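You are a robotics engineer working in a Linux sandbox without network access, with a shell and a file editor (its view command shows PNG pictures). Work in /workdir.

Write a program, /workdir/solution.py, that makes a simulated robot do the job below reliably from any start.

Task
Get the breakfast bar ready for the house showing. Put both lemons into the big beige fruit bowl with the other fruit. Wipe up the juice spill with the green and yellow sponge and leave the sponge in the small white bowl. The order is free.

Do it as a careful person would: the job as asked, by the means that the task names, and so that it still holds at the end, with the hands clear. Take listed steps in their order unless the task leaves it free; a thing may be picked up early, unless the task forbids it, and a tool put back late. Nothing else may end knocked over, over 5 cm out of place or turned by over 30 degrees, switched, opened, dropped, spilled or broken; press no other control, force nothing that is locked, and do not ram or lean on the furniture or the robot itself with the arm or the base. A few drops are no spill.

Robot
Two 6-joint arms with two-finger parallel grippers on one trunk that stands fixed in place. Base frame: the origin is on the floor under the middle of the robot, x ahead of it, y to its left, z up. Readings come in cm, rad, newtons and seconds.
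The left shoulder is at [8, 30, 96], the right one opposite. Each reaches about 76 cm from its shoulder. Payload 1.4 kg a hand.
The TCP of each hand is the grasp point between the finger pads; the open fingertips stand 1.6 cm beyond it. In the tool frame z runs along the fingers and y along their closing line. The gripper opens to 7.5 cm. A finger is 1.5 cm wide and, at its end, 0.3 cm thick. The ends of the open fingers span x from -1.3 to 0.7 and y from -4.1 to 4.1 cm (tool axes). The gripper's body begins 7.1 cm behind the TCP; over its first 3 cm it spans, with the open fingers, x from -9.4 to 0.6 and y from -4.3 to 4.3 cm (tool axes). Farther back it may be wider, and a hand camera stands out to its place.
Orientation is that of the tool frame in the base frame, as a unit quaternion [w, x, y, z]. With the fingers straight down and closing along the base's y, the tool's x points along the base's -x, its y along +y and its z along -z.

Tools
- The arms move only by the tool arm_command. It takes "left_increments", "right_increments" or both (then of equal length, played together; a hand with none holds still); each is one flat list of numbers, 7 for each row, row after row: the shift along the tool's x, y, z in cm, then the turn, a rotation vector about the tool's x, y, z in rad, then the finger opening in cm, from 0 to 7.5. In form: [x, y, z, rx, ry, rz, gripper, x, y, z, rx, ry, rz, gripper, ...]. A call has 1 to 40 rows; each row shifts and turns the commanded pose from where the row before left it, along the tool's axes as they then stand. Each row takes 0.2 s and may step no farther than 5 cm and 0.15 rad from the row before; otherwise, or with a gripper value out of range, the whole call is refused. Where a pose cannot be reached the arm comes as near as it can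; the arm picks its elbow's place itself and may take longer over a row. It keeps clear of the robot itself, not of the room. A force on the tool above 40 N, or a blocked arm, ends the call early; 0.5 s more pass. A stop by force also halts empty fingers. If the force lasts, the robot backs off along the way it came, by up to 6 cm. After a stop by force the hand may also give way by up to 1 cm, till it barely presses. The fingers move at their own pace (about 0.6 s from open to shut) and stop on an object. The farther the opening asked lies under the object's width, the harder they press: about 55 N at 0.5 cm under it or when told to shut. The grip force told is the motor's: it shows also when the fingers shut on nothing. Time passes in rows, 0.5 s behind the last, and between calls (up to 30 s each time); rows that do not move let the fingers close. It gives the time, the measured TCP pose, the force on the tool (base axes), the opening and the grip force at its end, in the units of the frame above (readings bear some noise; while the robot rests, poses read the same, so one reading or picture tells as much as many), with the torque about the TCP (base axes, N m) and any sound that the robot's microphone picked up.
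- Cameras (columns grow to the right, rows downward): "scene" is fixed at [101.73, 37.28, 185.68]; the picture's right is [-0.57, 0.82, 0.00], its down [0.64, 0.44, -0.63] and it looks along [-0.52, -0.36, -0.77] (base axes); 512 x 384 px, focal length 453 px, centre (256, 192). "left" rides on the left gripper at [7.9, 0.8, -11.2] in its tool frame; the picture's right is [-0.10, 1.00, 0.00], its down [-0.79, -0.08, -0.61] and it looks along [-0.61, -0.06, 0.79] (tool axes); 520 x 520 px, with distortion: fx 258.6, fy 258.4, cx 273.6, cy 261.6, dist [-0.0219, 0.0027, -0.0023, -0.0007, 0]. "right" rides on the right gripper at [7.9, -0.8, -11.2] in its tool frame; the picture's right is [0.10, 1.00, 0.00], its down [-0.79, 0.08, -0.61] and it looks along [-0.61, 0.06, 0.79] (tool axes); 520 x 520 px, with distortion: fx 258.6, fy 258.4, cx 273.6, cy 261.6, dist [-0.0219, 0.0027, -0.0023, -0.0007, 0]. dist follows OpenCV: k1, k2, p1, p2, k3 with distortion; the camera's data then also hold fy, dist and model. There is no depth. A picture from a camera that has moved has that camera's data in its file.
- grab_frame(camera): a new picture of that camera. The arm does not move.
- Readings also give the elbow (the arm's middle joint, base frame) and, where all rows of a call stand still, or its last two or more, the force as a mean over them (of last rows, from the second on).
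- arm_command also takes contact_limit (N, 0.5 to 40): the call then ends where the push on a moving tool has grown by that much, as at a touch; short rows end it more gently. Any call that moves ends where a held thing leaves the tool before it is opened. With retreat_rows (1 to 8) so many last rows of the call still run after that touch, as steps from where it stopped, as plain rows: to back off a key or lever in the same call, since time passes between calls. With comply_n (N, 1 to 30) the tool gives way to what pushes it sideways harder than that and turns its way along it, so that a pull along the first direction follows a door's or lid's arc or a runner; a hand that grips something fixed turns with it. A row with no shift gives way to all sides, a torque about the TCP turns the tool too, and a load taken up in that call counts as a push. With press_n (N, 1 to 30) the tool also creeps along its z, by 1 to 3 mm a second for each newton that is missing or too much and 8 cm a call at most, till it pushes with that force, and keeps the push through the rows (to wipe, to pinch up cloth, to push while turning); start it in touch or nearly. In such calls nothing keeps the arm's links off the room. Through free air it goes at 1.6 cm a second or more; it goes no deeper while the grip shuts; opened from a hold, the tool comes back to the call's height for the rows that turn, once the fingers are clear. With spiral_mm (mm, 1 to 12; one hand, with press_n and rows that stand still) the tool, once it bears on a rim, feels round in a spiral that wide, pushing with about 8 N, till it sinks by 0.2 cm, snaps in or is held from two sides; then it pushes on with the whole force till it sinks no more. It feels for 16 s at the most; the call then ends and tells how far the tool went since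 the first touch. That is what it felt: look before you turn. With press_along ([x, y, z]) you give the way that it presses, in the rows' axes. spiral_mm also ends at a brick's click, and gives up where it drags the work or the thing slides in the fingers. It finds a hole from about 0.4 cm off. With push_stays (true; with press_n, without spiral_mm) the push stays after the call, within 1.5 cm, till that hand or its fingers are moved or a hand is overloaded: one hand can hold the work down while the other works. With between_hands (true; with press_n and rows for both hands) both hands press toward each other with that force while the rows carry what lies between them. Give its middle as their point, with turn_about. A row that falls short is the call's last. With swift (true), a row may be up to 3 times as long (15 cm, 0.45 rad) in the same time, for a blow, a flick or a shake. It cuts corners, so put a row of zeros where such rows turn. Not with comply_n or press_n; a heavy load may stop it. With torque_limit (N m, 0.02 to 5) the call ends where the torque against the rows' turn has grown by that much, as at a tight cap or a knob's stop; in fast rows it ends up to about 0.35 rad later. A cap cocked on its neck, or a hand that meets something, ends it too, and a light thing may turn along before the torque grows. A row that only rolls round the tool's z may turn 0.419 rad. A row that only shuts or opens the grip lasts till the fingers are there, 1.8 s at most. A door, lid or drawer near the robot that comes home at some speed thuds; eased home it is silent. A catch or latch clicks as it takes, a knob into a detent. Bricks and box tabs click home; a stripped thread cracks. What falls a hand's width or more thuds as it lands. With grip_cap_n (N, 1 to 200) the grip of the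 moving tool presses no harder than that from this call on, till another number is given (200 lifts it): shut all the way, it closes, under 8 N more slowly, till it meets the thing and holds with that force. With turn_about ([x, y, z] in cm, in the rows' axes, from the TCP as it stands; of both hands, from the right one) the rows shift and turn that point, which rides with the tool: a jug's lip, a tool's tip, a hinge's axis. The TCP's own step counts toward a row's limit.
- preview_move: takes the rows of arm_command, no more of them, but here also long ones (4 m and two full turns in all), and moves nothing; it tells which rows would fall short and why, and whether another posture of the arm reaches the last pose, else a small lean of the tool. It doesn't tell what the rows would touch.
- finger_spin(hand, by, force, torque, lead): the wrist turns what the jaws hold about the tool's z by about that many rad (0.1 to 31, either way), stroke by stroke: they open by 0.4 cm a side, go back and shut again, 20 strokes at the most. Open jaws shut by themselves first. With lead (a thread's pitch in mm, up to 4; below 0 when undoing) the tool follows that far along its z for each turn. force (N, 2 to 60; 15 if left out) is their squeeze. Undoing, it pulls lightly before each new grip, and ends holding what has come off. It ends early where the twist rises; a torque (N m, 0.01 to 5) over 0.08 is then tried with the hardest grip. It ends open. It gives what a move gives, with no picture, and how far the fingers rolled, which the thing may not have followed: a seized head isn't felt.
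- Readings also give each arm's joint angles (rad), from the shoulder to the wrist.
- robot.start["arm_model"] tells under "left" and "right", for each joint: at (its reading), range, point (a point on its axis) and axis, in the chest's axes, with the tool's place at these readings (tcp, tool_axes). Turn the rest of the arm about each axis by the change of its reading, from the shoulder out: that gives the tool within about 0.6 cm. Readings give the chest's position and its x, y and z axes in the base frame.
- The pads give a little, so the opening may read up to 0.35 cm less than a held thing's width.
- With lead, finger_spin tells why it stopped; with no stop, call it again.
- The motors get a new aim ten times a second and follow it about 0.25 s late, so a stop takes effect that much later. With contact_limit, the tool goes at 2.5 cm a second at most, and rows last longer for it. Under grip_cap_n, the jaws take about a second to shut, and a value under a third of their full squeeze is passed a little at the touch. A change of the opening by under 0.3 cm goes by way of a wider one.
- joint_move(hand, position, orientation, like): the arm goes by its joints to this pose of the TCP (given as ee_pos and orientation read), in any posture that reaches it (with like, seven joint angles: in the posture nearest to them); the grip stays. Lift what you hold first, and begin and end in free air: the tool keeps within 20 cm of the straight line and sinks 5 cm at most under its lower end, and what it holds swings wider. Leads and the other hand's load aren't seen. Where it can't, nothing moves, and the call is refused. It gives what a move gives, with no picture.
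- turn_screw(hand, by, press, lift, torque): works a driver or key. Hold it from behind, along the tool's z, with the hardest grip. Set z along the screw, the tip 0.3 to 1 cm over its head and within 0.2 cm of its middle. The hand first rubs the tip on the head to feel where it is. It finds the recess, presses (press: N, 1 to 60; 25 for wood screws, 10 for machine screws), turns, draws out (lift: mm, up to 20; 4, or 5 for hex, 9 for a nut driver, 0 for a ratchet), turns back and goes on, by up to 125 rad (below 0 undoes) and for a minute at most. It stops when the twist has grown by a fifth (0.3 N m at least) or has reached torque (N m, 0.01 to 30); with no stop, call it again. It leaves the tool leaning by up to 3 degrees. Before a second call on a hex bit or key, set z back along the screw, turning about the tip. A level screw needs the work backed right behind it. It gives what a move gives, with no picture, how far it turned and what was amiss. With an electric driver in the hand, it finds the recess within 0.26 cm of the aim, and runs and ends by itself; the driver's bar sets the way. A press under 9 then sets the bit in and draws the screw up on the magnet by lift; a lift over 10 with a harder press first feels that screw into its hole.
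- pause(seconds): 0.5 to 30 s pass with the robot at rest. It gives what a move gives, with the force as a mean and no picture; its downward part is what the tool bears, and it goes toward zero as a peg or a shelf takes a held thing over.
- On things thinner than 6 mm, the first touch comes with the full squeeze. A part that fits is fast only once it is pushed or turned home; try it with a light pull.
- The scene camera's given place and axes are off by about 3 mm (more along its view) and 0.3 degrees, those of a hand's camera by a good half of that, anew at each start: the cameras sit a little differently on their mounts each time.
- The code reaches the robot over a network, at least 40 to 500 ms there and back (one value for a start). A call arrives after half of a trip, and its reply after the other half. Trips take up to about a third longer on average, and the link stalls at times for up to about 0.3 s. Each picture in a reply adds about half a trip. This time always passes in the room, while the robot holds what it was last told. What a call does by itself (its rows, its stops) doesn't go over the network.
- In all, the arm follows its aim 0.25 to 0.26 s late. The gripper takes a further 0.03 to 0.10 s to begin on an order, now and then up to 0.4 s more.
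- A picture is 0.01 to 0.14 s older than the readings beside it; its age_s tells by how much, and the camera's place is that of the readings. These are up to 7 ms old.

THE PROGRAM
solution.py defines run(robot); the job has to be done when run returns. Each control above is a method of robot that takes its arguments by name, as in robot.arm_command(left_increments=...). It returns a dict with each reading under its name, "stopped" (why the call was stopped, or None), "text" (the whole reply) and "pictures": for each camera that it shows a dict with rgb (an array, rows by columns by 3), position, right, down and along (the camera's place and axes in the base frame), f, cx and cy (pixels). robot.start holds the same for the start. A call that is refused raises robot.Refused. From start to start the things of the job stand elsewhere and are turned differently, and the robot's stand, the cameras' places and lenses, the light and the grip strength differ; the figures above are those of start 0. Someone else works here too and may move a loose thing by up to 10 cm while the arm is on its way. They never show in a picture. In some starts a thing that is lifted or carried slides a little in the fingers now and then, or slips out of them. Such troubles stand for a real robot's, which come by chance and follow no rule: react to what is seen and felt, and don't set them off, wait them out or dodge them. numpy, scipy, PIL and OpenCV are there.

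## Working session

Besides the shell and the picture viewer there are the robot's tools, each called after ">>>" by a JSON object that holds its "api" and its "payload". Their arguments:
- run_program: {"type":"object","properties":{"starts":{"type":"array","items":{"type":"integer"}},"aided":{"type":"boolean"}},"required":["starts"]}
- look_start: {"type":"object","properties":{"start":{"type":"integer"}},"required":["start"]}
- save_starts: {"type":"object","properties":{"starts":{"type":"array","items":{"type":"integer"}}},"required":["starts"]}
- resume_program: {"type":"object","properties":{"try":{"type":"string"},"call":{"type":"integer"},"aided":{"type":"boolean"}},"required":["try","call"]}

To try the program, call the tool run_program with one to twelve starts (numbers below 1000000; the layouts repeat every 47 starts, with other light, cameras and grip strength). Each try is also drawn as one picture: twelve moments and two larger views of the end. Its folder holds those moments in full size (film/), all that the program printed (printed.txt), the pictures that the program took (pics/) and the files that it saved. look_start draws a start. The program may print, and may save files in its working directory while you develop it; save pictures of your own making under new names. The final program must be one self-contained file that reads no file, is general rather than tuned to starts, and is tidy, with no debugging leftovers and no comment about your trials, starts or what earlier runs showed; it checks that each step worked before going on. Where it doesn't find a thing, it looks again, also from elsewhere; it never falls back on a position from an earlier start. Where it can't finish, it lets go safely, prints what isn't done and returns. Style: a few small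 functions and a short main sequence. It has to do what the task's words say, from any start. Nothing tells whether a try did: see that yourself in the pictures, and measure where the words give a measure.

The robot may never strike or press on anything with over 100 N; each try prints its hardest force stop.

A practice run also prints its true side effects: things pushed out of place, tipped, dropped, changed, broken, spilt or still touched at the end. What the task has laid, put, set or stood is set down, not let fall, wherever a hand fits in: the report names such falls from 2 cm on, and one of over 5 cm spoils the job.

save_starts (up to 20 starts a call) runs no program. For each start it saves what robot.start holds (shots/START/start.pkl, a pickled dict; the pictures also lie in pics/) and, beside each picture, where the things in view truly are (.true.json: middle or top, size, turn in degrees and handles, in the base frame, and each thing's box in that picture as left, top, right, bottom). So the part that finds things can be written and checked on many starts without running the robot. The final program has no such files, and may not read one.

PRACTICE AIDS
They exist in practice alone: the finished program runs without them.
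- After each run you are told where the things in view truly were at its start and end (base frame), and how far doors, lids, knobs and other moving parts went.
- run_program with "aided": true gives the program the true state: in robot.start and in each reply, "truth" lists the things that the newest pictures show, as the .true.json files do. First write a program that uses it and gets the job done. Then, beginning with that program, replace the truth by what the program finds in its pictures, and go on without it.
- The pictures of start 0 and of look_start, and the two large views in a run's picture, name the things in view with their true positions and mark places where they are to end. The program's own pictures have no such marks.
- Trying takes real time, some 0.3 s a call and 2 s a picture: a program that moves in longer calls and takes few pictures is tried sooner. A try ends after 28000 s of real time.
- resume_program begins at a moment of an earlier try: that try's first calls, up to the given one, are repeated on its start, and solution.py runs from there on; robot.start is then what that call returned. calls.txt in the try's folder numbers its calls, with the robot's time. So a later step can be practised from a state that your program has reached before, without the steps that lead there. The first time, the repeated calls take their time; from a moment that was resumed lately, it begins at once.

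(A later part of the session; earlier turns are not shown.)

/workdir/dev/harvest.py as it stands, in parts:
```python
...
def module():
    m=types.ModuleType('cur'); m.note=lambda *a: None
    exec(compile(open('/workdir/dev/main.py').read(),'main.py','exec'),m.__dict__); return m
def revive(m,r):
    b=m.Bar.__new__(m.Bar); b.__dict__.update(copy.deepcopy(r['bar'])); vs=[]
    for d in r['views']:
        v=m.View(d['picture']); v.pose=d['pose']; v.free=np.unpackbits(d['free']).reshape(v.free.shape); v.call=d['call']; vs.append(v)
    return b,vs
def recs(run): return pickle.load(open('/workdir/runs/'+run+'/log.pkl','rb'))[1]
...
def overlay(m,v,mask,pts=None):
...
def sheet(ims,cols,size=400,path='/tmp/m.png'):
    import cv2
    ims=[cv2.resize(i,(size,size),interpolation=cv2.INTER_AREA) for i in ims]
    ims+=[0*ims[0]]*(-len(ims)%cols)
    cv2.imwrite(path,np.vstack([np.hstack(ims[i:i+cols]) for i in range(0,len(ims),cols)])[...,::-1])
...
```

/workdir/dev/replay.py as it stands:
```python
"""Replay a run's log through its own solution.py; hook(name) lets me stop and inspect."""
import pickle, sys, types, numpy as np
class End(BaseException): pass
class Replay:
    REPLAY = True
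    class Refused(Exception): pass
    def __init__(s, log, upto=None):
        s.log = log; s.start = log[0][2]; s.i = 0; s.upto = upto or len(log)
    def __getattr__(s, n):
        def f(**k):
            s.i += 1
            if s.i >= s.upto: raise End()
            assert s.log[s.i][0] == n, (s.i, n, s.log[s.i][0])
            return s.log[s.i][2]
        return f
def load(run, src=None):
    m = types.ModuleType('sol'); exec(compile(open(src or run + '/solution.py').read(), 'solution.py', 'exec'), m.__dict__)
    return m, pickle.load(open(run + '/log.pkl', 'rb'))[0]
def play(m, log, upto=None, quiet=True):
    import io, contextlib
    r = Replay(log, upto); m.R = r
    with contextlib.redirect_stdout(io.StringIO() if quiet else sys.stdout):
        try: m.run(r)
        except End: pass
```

```bash
cd /workdir && grep -v -E "calib|jump|grab_fr|ball fruit|pause|look " runs/011_start7/printed.txt | cut -c1-190 | awk '/put_away_lemons/{p=1} p' | sed -e 's/q \[[^]]*\] //' | awk '/^#/{printf "%s",$0; next}{print}'
```

```text
    ===== put_away_lemons
#20 l n=12 t=59.2 [56.94, 15.66, 119.66] F[-9.8, 0.8, -8.3] o=7.5 g=0.1     true [ 57.14  16.18 120.23] lag [-0.46  0.13  0.73]
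#22 l n=10 t=64.5 [53.31, -0.97, 117.7] F[2.1, -0.8, 1.2] o=7.5 g=0.1     true [ 53.49  -0.46 118.3 ] lag [ 0.18 -0.   -0.47]
    dish fruit bowl [67.6  7.  92.5] 0.58 3
#25 l n=16 t=73.9 [52.1, 39.97, 118.74] F[2.7, 0.0, 2.8] o=7.5 g=0.0     true [ 52.46  40.64 119.27] lag [-0.26 -0.07 -0.01]
#27 l n=8 t=79.6 [53.75, 31.64, 108.81] F[-2.6, 0.7, -1.8] o=7.5 g=0.1     true [ 54.27  32.17 109.23] lag [-0.   -0.01  0.34]
#29 l n=9 t=86.7 [43.08, 35.27, 113.33] F[6.8, 1.3, 7.0] o=7.5 g=0.1     true [ 43.62  35.92 113.69] lag [ 0.28  0.04 -0.62]
    ball lemon [65.  37.  96.1] 0.66
    ball lemon [56.  39.5 96.1] 0.57
    fit lemon [65.3  37.26 95.99] [ 0.8   0.6  -0.03] 240 [0.06 0.1  0.18] [ 0.38 -0.11 -0.11 -0.    0.03 -0.36]
    fit lemon [56.06 39.36 96.16] [ 0.92 -0.03 -0.38] 273 [0.06 0.09 0.17] [ 0.06 -0.14  0.06 -0.    0.39 -0.03]
    dish plate [61.8 36.6 92.5] 0.78 4
    plan 0.25 0.65 [55.88 39.39 95.92] y [0.01 0.99 0.1 ] z [ 0.81  0.05 -0.58] gap 0.63
#32 l n=8 t=94.3 [51.97, 38.69, 101.69] F[5.4, 1.5, 3.0] o=7.5 g=0.1     true [ 52.38  39.31 102.22] lag [-0.29  0.12  0.09]
    dish fruit bowl [68.   6.8 92.5] 0.74 2
    dish small bowl [ 53.6 -33.6  92.5] 1.01 2
    fit lemon [56.31 39.28 96.21] [ 0.92 -0.03 -0.38] 98 [0.06 0.09 0.14] [ 0.22 -0.08  0.15 -0.    0.    0.  ]
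#35 l n=4 t=97.7 [53.76, 38.6, 99.88] F[0.2, 1.1, 2.1] o=7.5 g=0.0     true [ 54.13  39.13 100.34] lag [-0.18 -0.06  0.81]
#36 l n=1 t=98.9 [53.89, 38.6, 99.18] F[-0.2, 0.7, 2.3] o=7.5 g=0.1     true [54.31 39.17 99.75] lag [ 0.04 -0.01  0.06]
    fit lemon [56.78 39.23 96.04] [ 0.92 -0.03 -0.38] 143 [0.07 0.15 0.47] [ 0.49 -0.03  0.02  0.   -0.   -0.  ]
#38 l n=5 t=101.7 [55.97, 38.8, 94.61] F[-2.1, 0.3, -0.2] o=7.5 g=0.1     true [56.38 39.36 95.13] lag [-0.23  0.1  -0.66]
#39 l n=1 t=102.9 [56.29, 38.63, 94.97] F[0.4, 1.2, 0.1] o=7.5 g=0.1     true [56.67 39.23 95.47] lag [ 0.11 -0.05 -0.2 ]
#40 l n=1 t=104.3 [56.32, 38.59, 95.07] F[-2.0, 0.0, -2.0] o=7.5 g=0.1     true [56.77 39.15 95.58] lag [ 0.15 -0.11 -0.15]
#41 l n=1 t=106.7 [56.44, 38.63, 95.14] F[4.7, 1.4, 1.0] o=5.07 g=29.3 #43 l n=8 t=111.2 [52.57, 38.14, 100.02] F[-0.1, -1.1, -4.2] o=5.07 g=29.1     true [ 53.02  38.7  100.47] lag [-0.38 -0.36 -1.54]
#44 l n=2 t=112.6 [52.84, 38.52, 101.28] F[4.1, 1.1, -2.2] o=5.07 g=29.2     true [ 53.23  39.13 101.76] lag [-0.09  0.15  0.06]
    hollows [[-9.5, 8.2, 11.6], [-12.5, -1.5, 11.7], [-1.0, 2.8, 7.4], [2.8, 10.8, 9.6], [-4.2, -11.5, 11.1], [9.5, -0.2, 7.5], [7.0, -7.0, 7.9]]
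    plan 2.36 3.36 [ 55.47   5.08 105.79] y [ 0.01  1.   -0.04] z [ 0.78 -0.03 -0.62] gap 0.42
#45 l n=16 t=120.3 [51.87, 4.88, 112.36] F[3.6, -1.7, 1.1] o=5.04 g=26.9     true [ 52.29   5.18 112.85] lag [-0.14 -0.02  0.75]
    fit lemon [ 51.65   5.   113.44] [ 0.93 -0.08 -0.36] 103 [0.06 0.08 0.16] [-0.57 -0.12 -0.01  0.   -0.04 -0.  ]
    hold [-0.36  0.   -0.26] [-0.23 -0.09 -0.82]
    dish fruit bowl [67.8  6.2 92.5] 0.77 2
    dish small bowl [ 53.6 -33.6  92.5] 1.01 2
#48 l n=6 t=124.8 [54.21, 5.18, 108.03] F[1.4, -1.0, 0.7] o=5.04 g=26.8     true [ 54.53   5.49 108.45] lag [-0.38  0.38  0.65]
#49 l n=1 t=126.0 [54.43, 4.99, 107.13] F[-4.7, 1.3, -3.0] o=5.04 g=27.3     true [ 54.77   5.22 107.42] lag [-0.07  0.04 -0.5 ]
#50 l n=1 t=127.2 [54.57, 4.88, 107.27] F[-1.0, 0.7, -0.8] o=5.04 g=27.5     true [ 54.9    5.16 107.66] lag [ 0.02  0.03 -0.05]
#51 l n=5 t=129.1 [55.61, 4.49, 105.65] F[0.2, -1.6, 1.6] o=5.04 g=26.5     true [ 55.97   4.75 105.97] lag [-0.03 -0.31  0.43]
#52 l n=1 t=130.3 [55.77, 4.68, 105.17] F[1.3, -0.7, 1.4] o=5.04 g=26.9     true [ 56.08   4.88 105.53] lag [ 0.09 -0.12 -0.1 ]
#53 l n=1 t=131.6 [56.06, 4.77, 105.28] F[2.1, -1.8, 0.8] o=6.23 g=0.0 #55 l n=8 t=136.2 [53.0, 4.97, 110.73] F[5.2, -4.2, 2.8] o=6.23 g=0.0     true [ 53.33   5.24 111.07] lag [ 0.38  0.05 -0.77]
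#56 l n=1 t=137.4 [52.59, 5.0, 111.75] F[-1.1, 1.9, -2.1] o=6.23 g=0.1     true [ 52.89   5.19 112.14] lag [-0.14 -0.    0.45]
#57 l n=1 t=139.7 [52.6, 5.0, 111.74] F[-0.1, 0.2, 0.7] o=7.5 g=0.1     ===== put_away_lemons
#59 l n=16 t=146.8 [57.42, 15.37, 118.58] F[4.0, -0.7, 1.2] o=7.5 g=0.0     true [ 57.65  15.79 119.05] lag [ 0.05 -0.25 -0.45]
#61 l n=10 t=152.9 [53.03, -1.17, 118.76] F[3.7, -4.3, 5.4] o=7.5 g=0.1     true [ 53.21  -0.74 119.29] lag [-0.1  -0.29  0.51]
    dish fruit bowl [67.8  7.2 92.5] 0.58 3
    ball lemon [ 56.     5.   103.31] 0.47
#64 l n=15 t=161.1 [58.04, 38.19, 118.71] F[-3.3, -1.5, -1.7] o=7.5 g=0.1     true [ 58.39  38.87 119.35] lag [-0.41  0.4   0.86]
#66 l n=23 t=170.0 [52.2, 41.99, 113.21] F[-2.0, -1.1, -0.6] o=7.5 g=0.1     true [ 52.67  42.52 113.62] lag [-0.1  -0.17 -0.26]
#68 l n=10 t=175.4 [51.02, 28.13, 109.99] F[1.4, 0.6, -0.2] o=7.5 g=0.1     true [ 51.57  28.51 110.4 ] lag [ 0.15  0.21 -0.86]
    ball lemon [65.  37.  96.1] 0.6
    fit lemon [65.29 37.27 95.89] [ 0.8   0.6  -0.06] 249 [0.06 0.09 0.13] [ 0.39 -0.09 -0.21  0.    0.06 -0.35]
    dish plate [61.8 36.6 92.5] 0.92 4
    plan 0.11 0.35 [65.12 37.14 95.67] y [-0.57  0.82 -0.07] z [ 0.61  0.37 -0.7 ] gap 0.71
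#71 l n=6 t=181.0 [62.18, 35.08, 102.47] F[2.3, -0.4, 0.6] o=7.5 g=0.0     true [ 62.68  35.54 102.89] lag [-0.13 -0.18  0.77]
    dish fruit bowl [67.8  6.2 92.5] 0.79 2
    dish small bowl [ 53.6 -33.6  92.5] 1.01 2
    fit lemon [65.04 37.43 96.21] [ 0.8   0.6  -0.06] 138 [0.05 0.07 0.13] [-0.12  0.27  0.32 -0.    0.    0.  ]
#74 l n=4 t=184.9 [63.17, 35.88, 99.76] F[0.0, -0.6, 1.8] o=7.5 g=0.0     true [ 63.69  36.4  100.2 ] lag [ 0.13 -0.09  0.52]
#75 l n=1 t=186.1 [63.03, 36.1, 98.81] F[4.9, -0.6, 2.5] o=7.5 g=0.1     true [63.57 36.63 99.24] lag [-0.02  0.15 -0.54]
#76 l n=1 t=187.3 [63.01, 36.08, 98.78] F[-5.0, -1.0, -2.9] o=7.5 g=0.2     true [63.54 36.59 99.25] lag [-0.02  0.08 -0.35]
    fit lemon [65.11 37.41 96.18] [ 0.8   0.6  -0.06] 148 [0.05 0.08 0.17] [ 0.04 -0.05 -0.03  0.    0.   -0.  ]
#78 l n=4 t=189.9 [64.43, 36.53, 96.76] F[-1.8, -1.2, 1.7] o=7.5 g=0.0     true [64.99 37.03 97.15] lag [ 0.05 -0.26  1.19]
Trouble: the hand is held up on its way to the lemon
    ===== put_away_lemons
#79 l n=6 t=192.1 [62.99, 36.01, 99.26] F[-1.2, 0.2, -2.3] o=7.5 g=0.0     true [63.5  36.57 99.72] lag [ 0.2   0.56 -2.03]
#80 l n=2 t=193.5 [62.85, 35.48, 101.14] F[7.9, 0.6, 2.6] o=7.5 g=0.1     true [ 63.36  35.95 101.58] lag [ 0.01 -0.17  0.24]
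#81 l n=18 t=201.0 [56.84, 15.85, 119.83] F[-9.4, -0.3, -8.6] o=7.5 g=0.0     true [ 57.09  16.37 120.38] lag [-0.51  0.32  0.88]
#83 l n=10 t=208.3 [53.45, -1.5, 117.74] F[0.2, 2.2, -2.1] o=7.5 g=0.0     true [ 53.63  -1.09 118.29] lag [ 0.32 -0.64 -0.49]
    dish fruit bowl [68.   7.  92.5] 0.61 3
    ball lemon [ 56.     5.   103.31] 0.41
#86 l n=16 t=217.0 [57.82, 38.1, 118.55] F[-1.3, -0.5, -0.4] o=7.5 g=0.1     true [ 58.18  38.71 119.1 ] lag [-0.61  0.22  0.72]
#88 l n=23 t=225.8 [52.33, 42.27, 113.28] F[6.2, 1.0, 6.8] o=7.5 g=0.0     true [ 52.84  42.79 113.65] lag [ 0.07  0.09 -0.13]
#90 l n=10 t=231.5 [50.98, 27.88, 110.06] F[6.3, 0.2, 4.1] o=7.5 g=0.0     true [ 51.55  28.4  110.51] lag [ 0.15  0.08 -0.65]
    ball lemon [65.  37.  96.1] 0.61
    fit lemon [65.25 37.26 95.91] [ 0.78  0.62 -0.06] 249 [0.06 0.08 0.13] [ 0.35 -0.07 -0.19 -0.    0.06 -0.33]
    dish plate [61.8 36.6 92.5] 0.92 4
    plan 0.2 0.38 [65.11 37.11 95.69] y [-0.68  0.73 -0.08] z [ 0.58  0.46 -0.67] gap 0.76
#93 l n=7 t=238.3 [62.18, 34.59, 102.37] F[-12.3, 0.3, -5.3] o=7.5 g=0.1     true [ 62.68  35.06 102.79] lag [-0.23 -0.28  0.7 ]
    dish fruit bowl [67.8  6.2 92.5] 0.8 2
    dish small bowl [ 53.6 -33.6  92.5] 1.01 2
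    fit lemon [65.28 37.55 96.05] [ 0.78  0.62 -0.06] 147 [0.05 0.09 0.17] [ 0.19  0.21  0.16 -0.    0.    0.  ]
#96 l n=4 t=242.3 [63.36, 35.98, 99.74] F[-2.8, -0.7, 0.7] o=7.5 g=0.1     true [ 63.85  36.48 100.19] lag [-0.03  0.09  0.69]
#97 l n=1 t=243.5 [63.5, 35.97, 99.32] F[1.4, -1.6, 1.8] o=7.5 g=0.1     true [63.98 36.51 99.79] lag [0.1  0.1  0.16]
#98 l n=1 t=244.7 [63.47, 35.86, 98.78] F[6.4, -0.5, 1.8] o=7.5 g=0.1     true [63.98 36.32 99.16] lag [ 0.08 -0.1  -0.39]
    fit lemon [65.27 37.61 96.07] [ 0.78  0.62 -0.06] 149 [0.05 0.08 0.16] [ 0.03  0.04  0.02  0.    0.   -0.  ]
#100 l n=4 t=247.4 [64.49, 36.75, 95.48] F[1.5, -0.9, 1.8] o=7.5 g=0.0     true [65.02 37.27 95.87] lag [-0.11 -0.19  0.02]
#101 l n=1 t=249.5 [64.51, 36.8, 95.35] F[5.9, -1.3, 2.4] o=5.24 g=28.5 #103 l n=8 t=254.3 [62.2, 35.59, 99.9] F[-9.7, 0.4, -4.2] o=5.19 g=26.1     true [ 62.73  36.05 100.26] lag [-0.2   0.36 -1.99]
#104 l n=2 t=255.6 [62.38, 35.33, 101.08] F[11.9, 0.8, 2.6] o=5.19 g=26.2     true [ 62.91  35.87 101.56] lag [ 0.01  0.11 -0.29]
#105 l n=1 t=256.8 [62.39, 35.16, 101.43] F[-1.8, 1.0, -4.1] o=5.19 g=26.0     true [ 62.91  35.56 101.78] lag [-0.02 -0.16 -0.34]
    hollows [[-10.8, 7.2, 12.3], [1.8, 10.5, 8.7], [-2.8, -3.0, 10.8], [0.8, 6.0, 12.0], [-0.8, -0.5, 10.5], [-3.8, -11.8, 11.2], [9.8, 0.0, 7.7], [7.0, -7.2, 8.1]]
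    plan 1.82 2.74 [ 57.67  13.19 105.91] y [0.35 0.94 0.  ] z [ 0.72 -0.27 -0.64] gap 0.46
#106 l n=15 t=264.0 [53.73, 13.98, 112.82] F[-2.3, 2.1, -2.2] o=5.19 g=25.9     true [ 54.16  14.41 113.29] lag [-0.74  0.17  1.04]
    fit lemon [ 54.63  14.2  113.57] [ 0.92 -0.4   0.  ] 100 [0.05 0.08 0.12] [ 0.13 -0.02  0.04 -0.    0.    0.01]
    hold [-0.43  0.    0.17] [-0.54 -0.03  0.24]
    dish fruit bowl [68.   6.6 92.5] 0.73 2
    dish small bowl [ 53.6 -33.6  92.5] 1.01 2
#109 l n=6 t=268.2 [56.0, 12.87, 108.0] F[-1.8, 0.6, 0.6] o=5.19 g=26.4     true [ 56.41  13.28 108.45] lag [-0.15 -0.33  0.31]
#110 l n=1 t=269.3 [56.32, 13.04, 107.66] F[6.8, -2.2, 3.9] o=5.19 g=26.1     true [ 56.69  13.41 108.13] lag [ 0.16 -0.14 -0.08]
#111 l n=5 t=271.3 [57.1, 12.98, 105.55] F[0.6, -1.4, 1.1] o=5.19 g=26.7     true [ 57.5   13.36 106.07] lag [-0.05  0.12  0.2 ]
#112 l n=1 t=272.6 [57.23, 12.86, 105.44] F[-8.6, 2.7, -4.9] o=5.19 g=25.7     true [ 57.59  13.2  105.94] lag [ 0.05 -0.06  0.03]
#113 l n=1 t=274.3 [57.27, 12.72, 105.56] F[0.4, 0.9, 0.5] o=6.38 g=0.3 #115 l n=7 t=278.6 [54.87, 13.74, 111.11] F[-6.4, 0.5, -5.6] o=6.38 g=0.1     true [ 55.31  14.15 111.51] lag [ 0.53 -0.13 -0.71]
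#116 l n=1 t=279.8 [54.52, 13.81, 111.83] F[7.4, -2.9, 5.0] o=6.38 g=0.1     true [ 54.9   14.19 112.24] lag [ 0.02 -0.07  0.17]
#117 l n=1 t=282.0 [54.53, 13.79, 111.79] F[-1.1, -0.5, 0.3] o=7.49 g=0.1     ===== put_away_lemons
#119 l n=16 t=289.4 [54.68, 3.77, 121.56] F[-8.1, 9.2, -8.7] o=7.49 g=0.1     true [ 54.86   4.2  122.04] lag [-0.17  0.58  0.82]
#121 l n=8 t=295.1 [59.85, 19.99, 116.0] F[-3.8, -1.0, -4.6] o=7.49 g=0.1     true [ 60.15  20.33 116.59] lag [ 0.43 -0.31 -0.84]
    dish fruit bowl [67.4  6.  92.5] 0.66 3
    ball lemon [ 58.    13.4  104.79] 0.48
    ball lemon [ 56.     5.   103.31] 0.33
    ===== free_hands
#124 l n=18 t=305.4 [31.14, 36.55, 114.16] F[-0.2, -1.3, 1.0] o=7.49 g=0.0     true [ 31.66  37.17 114.49] lag [0.06 0.18 0.52]
    ===== wipe_up_spill
#125 r n=15 t=310.6 [45.52, -32.23, 115.73] F[0.9, -0.4, 0.2] o=7.5 g=0.1     true [ 45.15 -32.21 117.17] lag [-0.63  0.04 -0.33]
#127 r n=27 t=320.2 [50.28, -38.61, 118.14] F[-2.3, 0.1, -4.1] o=7.5 g=0.3     true [ 49.88 -38.47 119.58] lag [ 0.2  -0.19  0.46]
    dish small bowl [ 53.8 -33.6  92.5] 1.06 3
#130 r n=8 t=326.8 [59.41, -22.33, 111.79] F[-1.7, -0.6, 0.4] o=7.5 g=0.1     true [ 58.98 -21.91 113.37] lag [-0.22 -0.   -0.11]
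#132 r n=14 t=334.9 [53.21, -23.14, 109.75] F[-9.2, -5.7, -7.0] o=7.5 g=0.0     true [ 52.87 -22.46 110.71] lag [ 0.18  0.07 -0.11]
    spill 596 [array([ 67.04, -19.95,  92.5 ])] [ 7.5 10.5  0. ]
#135 r n=5 t=343.2 [43.51, -23.29, 112.47] F[7.0, 3.8, 6.9] o=7.5 g=0.2     true [ 43.36 -22.5  113.36] lag [ 0.28  0.23 -0.08]
#137 r n=12 t=352.3 [52.96, -26.37, 115.08] F[-7.2, 1.6, -6.5] o=7.5 g=0.0     true [ 52.73 -26.11 116.4 ] lag [-0.61  0.18 -0.01]
    fit sponge [ 54.06 -19.11  94.12] [ 0.96  0.26 -0.02] 243 [0.05 0.08 0.13] [ 0.9   0.51  0.04 -0.01  0.02  0.02]
    plan 2.3 2.6 [ 54.08 -19.09  95.05] y [-0.16  0.99 -0.02] z [ 0.69  0.1  -0.71] gap 0.68
#140 r n=15 t=361.8 [51.85, -19.92, 100.34] F[0.1, 0.2, 0.1] o=7.5 g=0.0     true [ 51.74 -19.35 101.57] lag [0.29 0.13 0.04]
    dish fruit bowl [67.4  5.6 92.5] 0.6 2
    dish small bowl [ 54.  -33.8  92.5] 0.98 2
    fit sponge [ 54.12 -19.13  94.19] [ 0.97  0.25 -0.02] 228 [0.04 0.06 0.11] [ 0.05 -0.04  0.07  0.    0.   -0.01]
#143 r n=3 t=365.1 [52.54, -19.99, 98.11] F[0.8, 1.5, 1.8] o=7.5 g=0.0     true [ 52.42 -19.39  99.37] lag [-0.22 -0.05  0.55]
#144 r n=1 t=366.3 [52.84, -19.92, 97.72] F[0.5, 1.2, 2.0] o=7.5 g=0.0     true [ 52.74 -19.32  98.95] lag [0.14 0.03 0.02]
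    fit sponge [ 54.12 -19.14  94.2 ] [ 0.97  0.25 -0.03] 232 [0.04 0.06 0.1 ] [-0.01 -0.01  0.01  0.    0.    0.  ]
#146 r n=5 t=369.2 [54.29, -19.68, 93.95] F[-2.0, -0.7, 2.1] o=7.5 g=0.0     true [ 54.22 -19.11  95.26] lag [0.08 0.01 0.12]
#147 r n=1 t=372.1 [54.68, -19.6, 94.02] F[5.3, 1.0, 0.7] o=4.35 g=6.3 stopped in row 1 (right hand): the held thing left the tool; the commanded pose is now the measured one#149 r n=8 t=376.6 [51.58, -20.2, 99.45] F[-0.4, -0.5, -3.1] o=4.03 g=7.2     true [ 51.51 -19.59 100.76] lag [-0.   -0.08 -0.85]
#150 r n=1 t=377.8 [51.6, -20.15, 100.01] F[-0.7, -0.3, -3.6] o=4.03 g=7.0     true [ 51.49 -19.55 101.22] lag [-0.03 -0.02 -0.23]
    strokes 0.8 1.41 -0.2 [[3,1],[0,1],[-4,1],[-4,0],[0,0],[1,0],[0,0],[-1,0],[-5,0],[-5,-3],[-2,-2],[-1,-2]] 1.06
#151 r n=8 t=381.3 [63.32, -24.37, 101.93] F[6.6, 1.5, 4.1] o=4.03 g=7.3     true [ 63.13 -23.9  103.26] lag [-0.24  0.51  1.68]
    fit sponge [ 63.19 -23.46 101.63] [1.   0.03 0.02] 230 [0.04 0.09 0.18] [ 0.15  0.23 -0.42  0.03  0.    0.05]
    hold [0.82 0.   0.68] [1.03 0.25 1.07]
    dish fruit bowl [68.   6.2 92.5] 0.68 2
    dish small bowl [ 53.8 -33.6  92.5] 0.97 2
#154 r n=7 t=386.6 [65.52, -25.39, 95.67] F[-5.1, -0.8, -1.8] o=4.03 g=6.8     true [ 65.3  -24.75  96.75] lag [ 0.   -0.07 -0.23]
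#155 r n=2 t=387.9 [66.3, -25.53, 94.47] F[-1.2, 0.4, 1.3] o=4.03 g=7.2     true [ 66.05 -24.9   95.48] lag [-0.03 -0.11  0.34]
#156 r n=20 t=392.9 [65.14, -19.12, 93.48] F[8.5, -0.2, 5.6] o=4.05 g=7.9     true [ 64.75 -18.3   94.73] lag [ 2.4  -1.21 -0.75]
#157 r n=19 t=397.9 [66.26, -21.35, 93.18] F[-2.4, 2.1, 6.6] o=4.05 g=8.2     true [ 65.99 -20.74  94.2 ] lag [-0.08  4.05 -0.53]
#158 r n=9 t=400.6 [62.3, -26.65, 95.57] F[-0.1, 0.8, -2.3] o=4.03 g=6.4     true [ 62.21 -26.03  96.46] lag [-1.16 -1.62 -5.12]
#159 r n=5 t=402.6 [63.02, -26.19, 99.41] F[5.5, 0.1, 0.9] o=4.03 g=6.7     true [ 62.82 -25.55 100.5 ] lag [-0.37 -0.82 -0.03]
#160 r n=2 t=404.0 [63.53, -25.51, 100.27] F[7.9, 0.7, 2.0] o=4.03 g=6.9     true [ 63.31 -24.89 101.34] lag [ 0.05 -0.24 -0.03]
    ===== wipe_up_spill
#161 r n=8 t=407.7 [53.81, -29.99, 110.72] F[-2.9, -0.8, -4.1] o=4.03 g=6.9     true [ 53.64 -29.45 111.77] lag [0.06 0.16 0.24]
#163 r n=5 t=412.9 [51.17, -18.05, 110.05] F[5.9, 3.4, 4.9] o=4.03 g=6.8     true [ 50.89 -17.09 111.04] lag [-0.29  0.13  0.23]
    left over 0 193 0
    ===== put_away_sponge
#166 r n=6 t=419.5 [40.22, -27.7, 113.8] F[3.1, 2.5, 4.8] o=4.03 g=6.6     true [ 39.99 -27.02 115.08] lag [0.07 0.16 0.02]
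#168 r n=8 t=424.7 [39.46, -37.75, 113.89] F[-1.5, 1.6, -2.3] o=4.03 g=7.1     true [ 39.14 -37.86 115.16] lag [0.03 0.01 0.1 ]
    dish small bowl [ 53.2 -34.2  92.5] 1.02 3
    plan 1.0 1.0 [ 53.15 -34.2   97.98] y [0.09 1.   0.  ] z [ 0.71 -0.06 -0.7 ] gap 1.46
#171 r n=8 t=432.8 [50.65, -34.12, 103.58] F[-2.7, -1.6, -1.3] o=4.03 g=7.2     true [ 50.45 -33.99 104.9 ] lag [ 0.01 -0.04  0.47]
    fit sponge [ 50.53 -33.99 103.39] [ 1.   -0.   -0.01] 215 [0.06 0.09 0.16] [ 0.1   0.07  0.   -0.02  0.01 -0.02]
    hold [1.03 0.   1.07] [0.96 0.08 1.13]
    dish fruit bowl [68.   6.8 92.5] 0.78 2
    dish small bowl [ 53.2 -34.   92.5] 0.75 2
#174 r n=5 t=438.0 [52.08, -34.27, 99.02] F[0.3, -1.1, 1.2] o=4.03 g=7.4     true [ 51.85 -34.22 100.28] lag [-0.24 -0.11 -0.  ]
#175 r n=6 t=440.1 [53.27, -34.33, 96.6] F[-1.4, -1.2, 1.1] o=4.03 g=7.0     true [ 53.08 -34.28  97.95] lag [ 0.02 -0.09 -0.02]
#176 r n=1 t=441.5 [53.3, -34.3, 96.62] F[0.1, -0.3, 1.2] o=7.5 g=0.1 #178 r n=8 t=446.0 [50.64, -33.98, 101.97] F[1.6, -1.2, -2.7] o=7.5 g=0.1     true [ 50.4  -33.84 103.26] lag [ 0.05  0.1  -1.16]
#179 r n=1 t=447.2 [50.7, -34.05, 102.91] F[0.1, -0.4, -4.3] o=7.5 g=0.1     true [ 50.48 -33.95 104.16] lag [ 0.12 -0.02 -0.03]
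#180 r n=1 t=448.4 [50.68, -34.06, 102.9] F[-1.0, -0.3, -2.2] o=7.5 g=0.1     ===== put_away_sponge
#182 r n=17 t=455.8 [45.64, -32.79, 116.22] F[-3.8, 2.6, -6.4] o=7.5 g=0.1     true [ 45.26 -32.85 117.65] lag [ 0.07 -0.1   0.15]
#184 r n=27 t=465.1 [49.03, -39.1, 118.62] F[0.5, -0.6, 2.6] o=7.5 g=0.1     true [ 48.69 -38.94 119.98] lag [-0.32 -0.11  0.86]
    dish small bowl [ 53.  -34.   92.5] 0.97 3
    fit sponge [ 53.25 -34.16  96.47] [-1.    0.03 -0.02] 263 [0.07 0.11 0.2 ] [-0.45 -0.24 -0.01  0.02  0.02 -0.03]
    ===== free_hands
#187 r n=13 t=476.6 [31.07, -36.52, 113.61] F[1.3, -0.2, 2.4] o=7.5 g=0.0     true [ 30.91 -36.62 114.79] lag [ 0.02 -0.12 -0.06]
Done: both lemons in the fruit bowl
Done: spill wiped up
Done: sponge in the small bowl
Done: hands clear



                                                                                                                                                                                              
```

View /workdir/runs/011_start3/film.png

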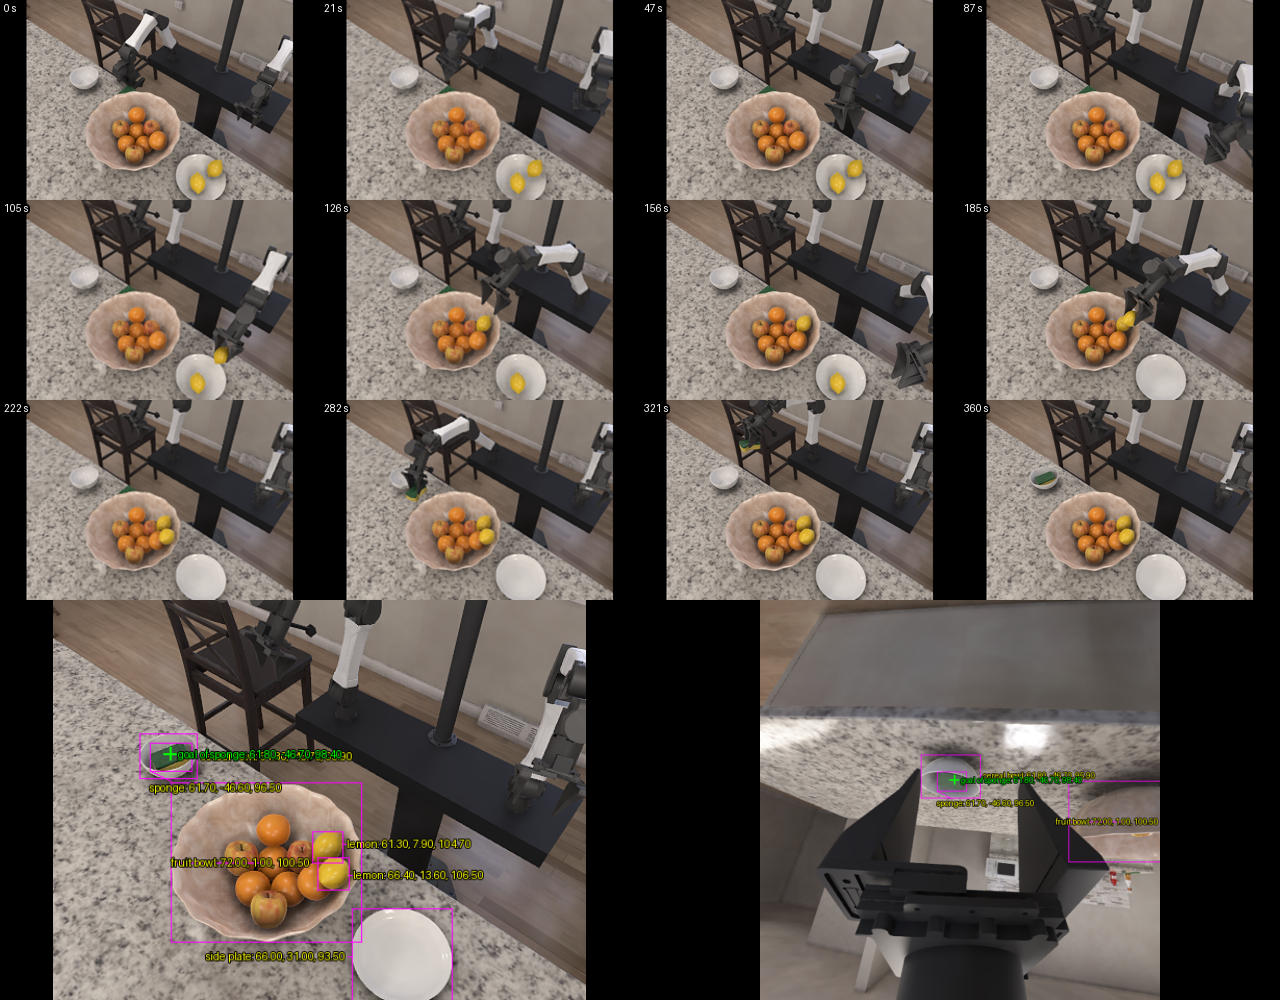

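```bash
cd /workdir && export OMP_NUM_THREADS=1 && cat > /tmp/t6.py <<'EOF'
import sys; sys.path.insert(0,'/workdir/dev')
from harvest import *
m=module(); ims=[]
for run in ('011_start7','011_start3','011_start11','011_start13'):
    R=recs(run)
    r=[r for r in R if r['fn']=='wet_points'][-1]; b,vs=revive(m,r); ims+=[overlay(m,v,'spill',np.vstack([r['result'],b.spill[m.ConvexHull(b.spill[:,:2]).vertices]])) for v in vs]
    print(run,len(r['result']),r['result'][::20])
sheet(ims,4)
EOF
python /tmp/t6.py; for s in 7 3 11 13; do grep -A3 -B3 -E "^#[0-9]+ r n=(19|2[0-9]|3[0-9]) .*o=4" runs/011_start$s/printed.txt | grep -E "^#[0-9]+ r| q " | cut -c1-150; echo; done; grep -B6 -A1 Trouble runs/011_start11/printed.txt runs/011_start13/printed.txt | cut -c28-220
```

```text
011_start7 193 [[ 21.2 -26.1  92.5]
 [ 23.3  47.7  92.5]
 [ 25.4  69.9  92.5]
 [ 28.7  54.3  92.5]
 [ 29.3  55.5  92.5]
 [ 31.1  73.2  92.5]
 [ 31.4  63.9  92.5]
 [ 31.7  63.6  92.5]
 [ 32.   74.4  92.5]
 [ 34.1  62.4  92.5]]
011_start3 0 []
011_start11 4 [[ 31.1 -54.3  92.5]]
011_start13 8 [[ 26.3 -79.2  92.5]]
    q [ 0.11  0.87  0.8   0.75 -0.17 -0.18] true [ 65.3  -24.75  96.75] lag [ 0.   -0.07 -0.23]
#155 r n=2 t=387.9 [66.3, -25.53, 94.47] F[-1.2, 0.4, 1.3] o=4.03 g=7.2 
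    q [ 0.11  0.9   0.8   0.71 -0.17 -0.17] true [ 66.05 -24.9   95.48] lag [-0.03 -0.11  0.34]
#156 r n=20 t=392.9 [65.14, -19.12, 93.48] F[8.5, -0.2, 5.6] o=4.05 g=7.9 
    q [ 0.25  0.77  1.14  0.4  -0.31 -0.26] true [ 64.75 -18.3   94.73] lag [ 2.4  -1.21 -0.75]
#157 r n=19 t=397.9 [66.26, -21.35, 93.18] F[-2.4, 2.1, 6.6] o=4.05 g=8.2 
    q [ 0.15  0.87  0.92  0.59 -0.09 -0.19] true [ 65.99 -20.74  94.2 ] lag [-0.08  4.05 -0.53]
#158 r n=9 t=400.6 [62.3, -26.65, 95.57] F[-0.1, 0.8, -2.3] o=4.03 g=6.4 
    q [ 0.11  0.91  0.67  1.   -0.22 -0.17] true [ 62.21 -26.03  96.46] lag [-1.16 -1.62 -5.12]

    q [-0.08  0.83  0.89  0.53  0.29  0.14] true [ 68.64 -30.69  97.06] lag [-0.15 -0.2   0.07]
#134 r n=3 t=286.0 [69.09, -30.03, 96.12] F[-9.2, 0.4, 0.4] o=4.09 g=6.8 
    q [-0.07  0.87  0.88  0.49  0.29  0.13] true [ 69.49 -30.12  95.55] lag [-0.12  0.13  0.37]
#135 r n=25 t=291.7 [68.98, -21.61, 95.89] F[9.6, -0.3, 6.5] o=4.09 g=7.6 
    q [0.1  0.74 1.25 0.08 0.14 0.03] true [ 69.39 -21.85  95.2 ] lag [ 3.1   0.22 -0.35]
#136 r n=23 t=297.0 [69.35, -26.47, 95.05] F[7.6, 3.0, 7.3] o=4.09 g=8.1 
    q [-0.03  0.87  0.95  0.4   0.35  0.11] true [ 69.76 -26.63  94.44] lag [ 0.15  3.62 -0.76]
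#137 r n=9 t=299.5 [64.59, -32.88, 96.47] F[-1.7, 0.7, -2.6] o=4.09 g=7.2 
    q [-0.1   0.85  0.79  0.8   0.22  0.16] true [ 64.89 -33.04  96.03] lag [-1.82 -1.95 -5.47]

    q [-0.1   0.63  1.17  0.56  0.08  0.06] true [ 62.86 -33.36  96.66] lag [-0.06  0.04 -0.4 ]
#150 r n=2 t=347.9 [63.17, -34.52, 96.01] F[-7.2, 1.7, -0.3] o=4.06 g=6.4 
    q [-0.1   0.66  1.17  0.52  0.08  0.06] true [ 63.56 -33.53  95.3 ] lag [-0.01 -0.16  0.27]
#151 r n=25 t=353.7 [64.59, -28.28, 95.23] F[9.5, -1.3, 4.3] o=4.08 g=8.6 
    q [ 0.04  0.59  1.43  0.16 -0.04 -0.02] true [ 65.02 -27.31  94.4 ] lag [ 3.54 -0.65 -0.9 ]
#152 r n=24 t=359.3 [63.59, -30.88, 94.81] F[6.7, 3.5, 5.9] o=4.06 g=8.3 
    q [-0.06  0.68  1.21  0.47  0.17  0.04] true [ 63.98 -29.81  94.17] lag [ 0.41  3.55 -0.23]
#153 r n=9 t=362.1 [58.07, -36.22, 97.07] F[-7.0, 1.3, -4.3] o=4.06 g=7.3 
    q [-0.11  0.65  1.06  0.85 -0.01  0.08] true [ 58.4  -35.22  96.57] lag [-2.61 -1.82 -4.98]

    q [ 0.04  0.34  1.51  0.74 -0.16 -0.26] true [ 51.3  -29.17  97.19] lag [ 0.03 -0.1  -0.02]
#134 r n=3 t=359.6 [51.62, -29.76, 95.62] F[0.0, 1.6, 2.7] o=4.07 g=6.2 
    q [ 0.04  0.36  1.55  0.67 -0.15 -0.25] true [ 51.86 -29.2   95.51] lag [0.08 0.02 0.31]
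#135 r n=28 t=366.3 [59.06, -23.92, 94.62] F[7.3, -1.7, 7.1] o=4.09 g=8.1 
    q [ 0.18  0.59  1.31  0.57 -0.3  -0.36] true [ 59.26 -23.39  94.53] lag [ 3.07 -1.81 -0.98]
#136 r n=27 t=372.8 [52.01, -26.92, 94.65] F[6.2, 2.0, 5.9] o=4.09 g=7.7 
    q [ 0.07  0.39  1.54  0.66 -0.07 -0.26] true [ 52.27 -26.41  94.55] lag [0.49 2.82 0.02]
#137 r n=9 t=375.6 [47.46, -30.05, 99.09] F[6.8, -0.3, 1.1] o=4.07 g=6.8 
    q [ 0.05  0.36  1.36  1.03 -0.19 -0.24] true [ 47.69 -29.61  99.03] lag [-2.2  -0.93 -2.89]

t-    q [-0.09  0.18  1.81  0.24  0.17 -0.05] true [ 53.51  29.05 100.34] lag [-0.06  0.01  0.75]
t-#36 l n=1 t=97.9 [53.8, 28.54, 98.85] F[2.3, -0.5, 2.6] o=7.5 g=0.1 
t-    q [-0.09  0.19  1.81  0.24  0.17 -0.05] true [53.55 29.03 99.7 ] lag [-0.   -0.01 -0.04]
t-#37 grab_frame {'camera': 'left'}
t-    jump [0. 0. 0.] [ 0.3 -0.1 -0.4 -2.4 -0.8 -0.7] [-1.2  0.5 -0.2 -0.1 -0.1  0. ] [0. 0. 0. 0. 0. 0.]
t-    fit lemon [56.99 29.18 95.64] [ 0.94 -0.02 -0.35] 143 [0.09 0.19 0.54] [ 1.56  0.   -0.1   0.   -0.    0.  ]
t:Trouble: the lemon is no longer where it was
t-    ===== put_away_lemons

t-    jump [0. 0. 0.] [ 0.6 -0.1 -0.1  1.  -1.6 -0.7] [ 0.1  0.2 -0.3  0.   0.1 -0. ] [0. 0. 0. 0. 0. 0.]
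t-    fit lemon [ 56.58   6.86 113.22] [0.95 0.31 0.04] 104 [0.13 0.17 0.25] [ 1.32 -0.09 -0.23 -0.   -0.01 -0.  ]
t-    hold [-0.19  0.    0.08] [-0.77 -0.07  1.29]
t-#77 grab_frame {'camera': 'scene'}
t-    dish fruit bowl [57.   1.4 92.5] 0.49 2
t-    dish fruit bowl [60.8  3.  92.5] 0.52 2
t:Trouble: the fruit bowl is no longer where it was
t-    ===== put_away_lemons
```

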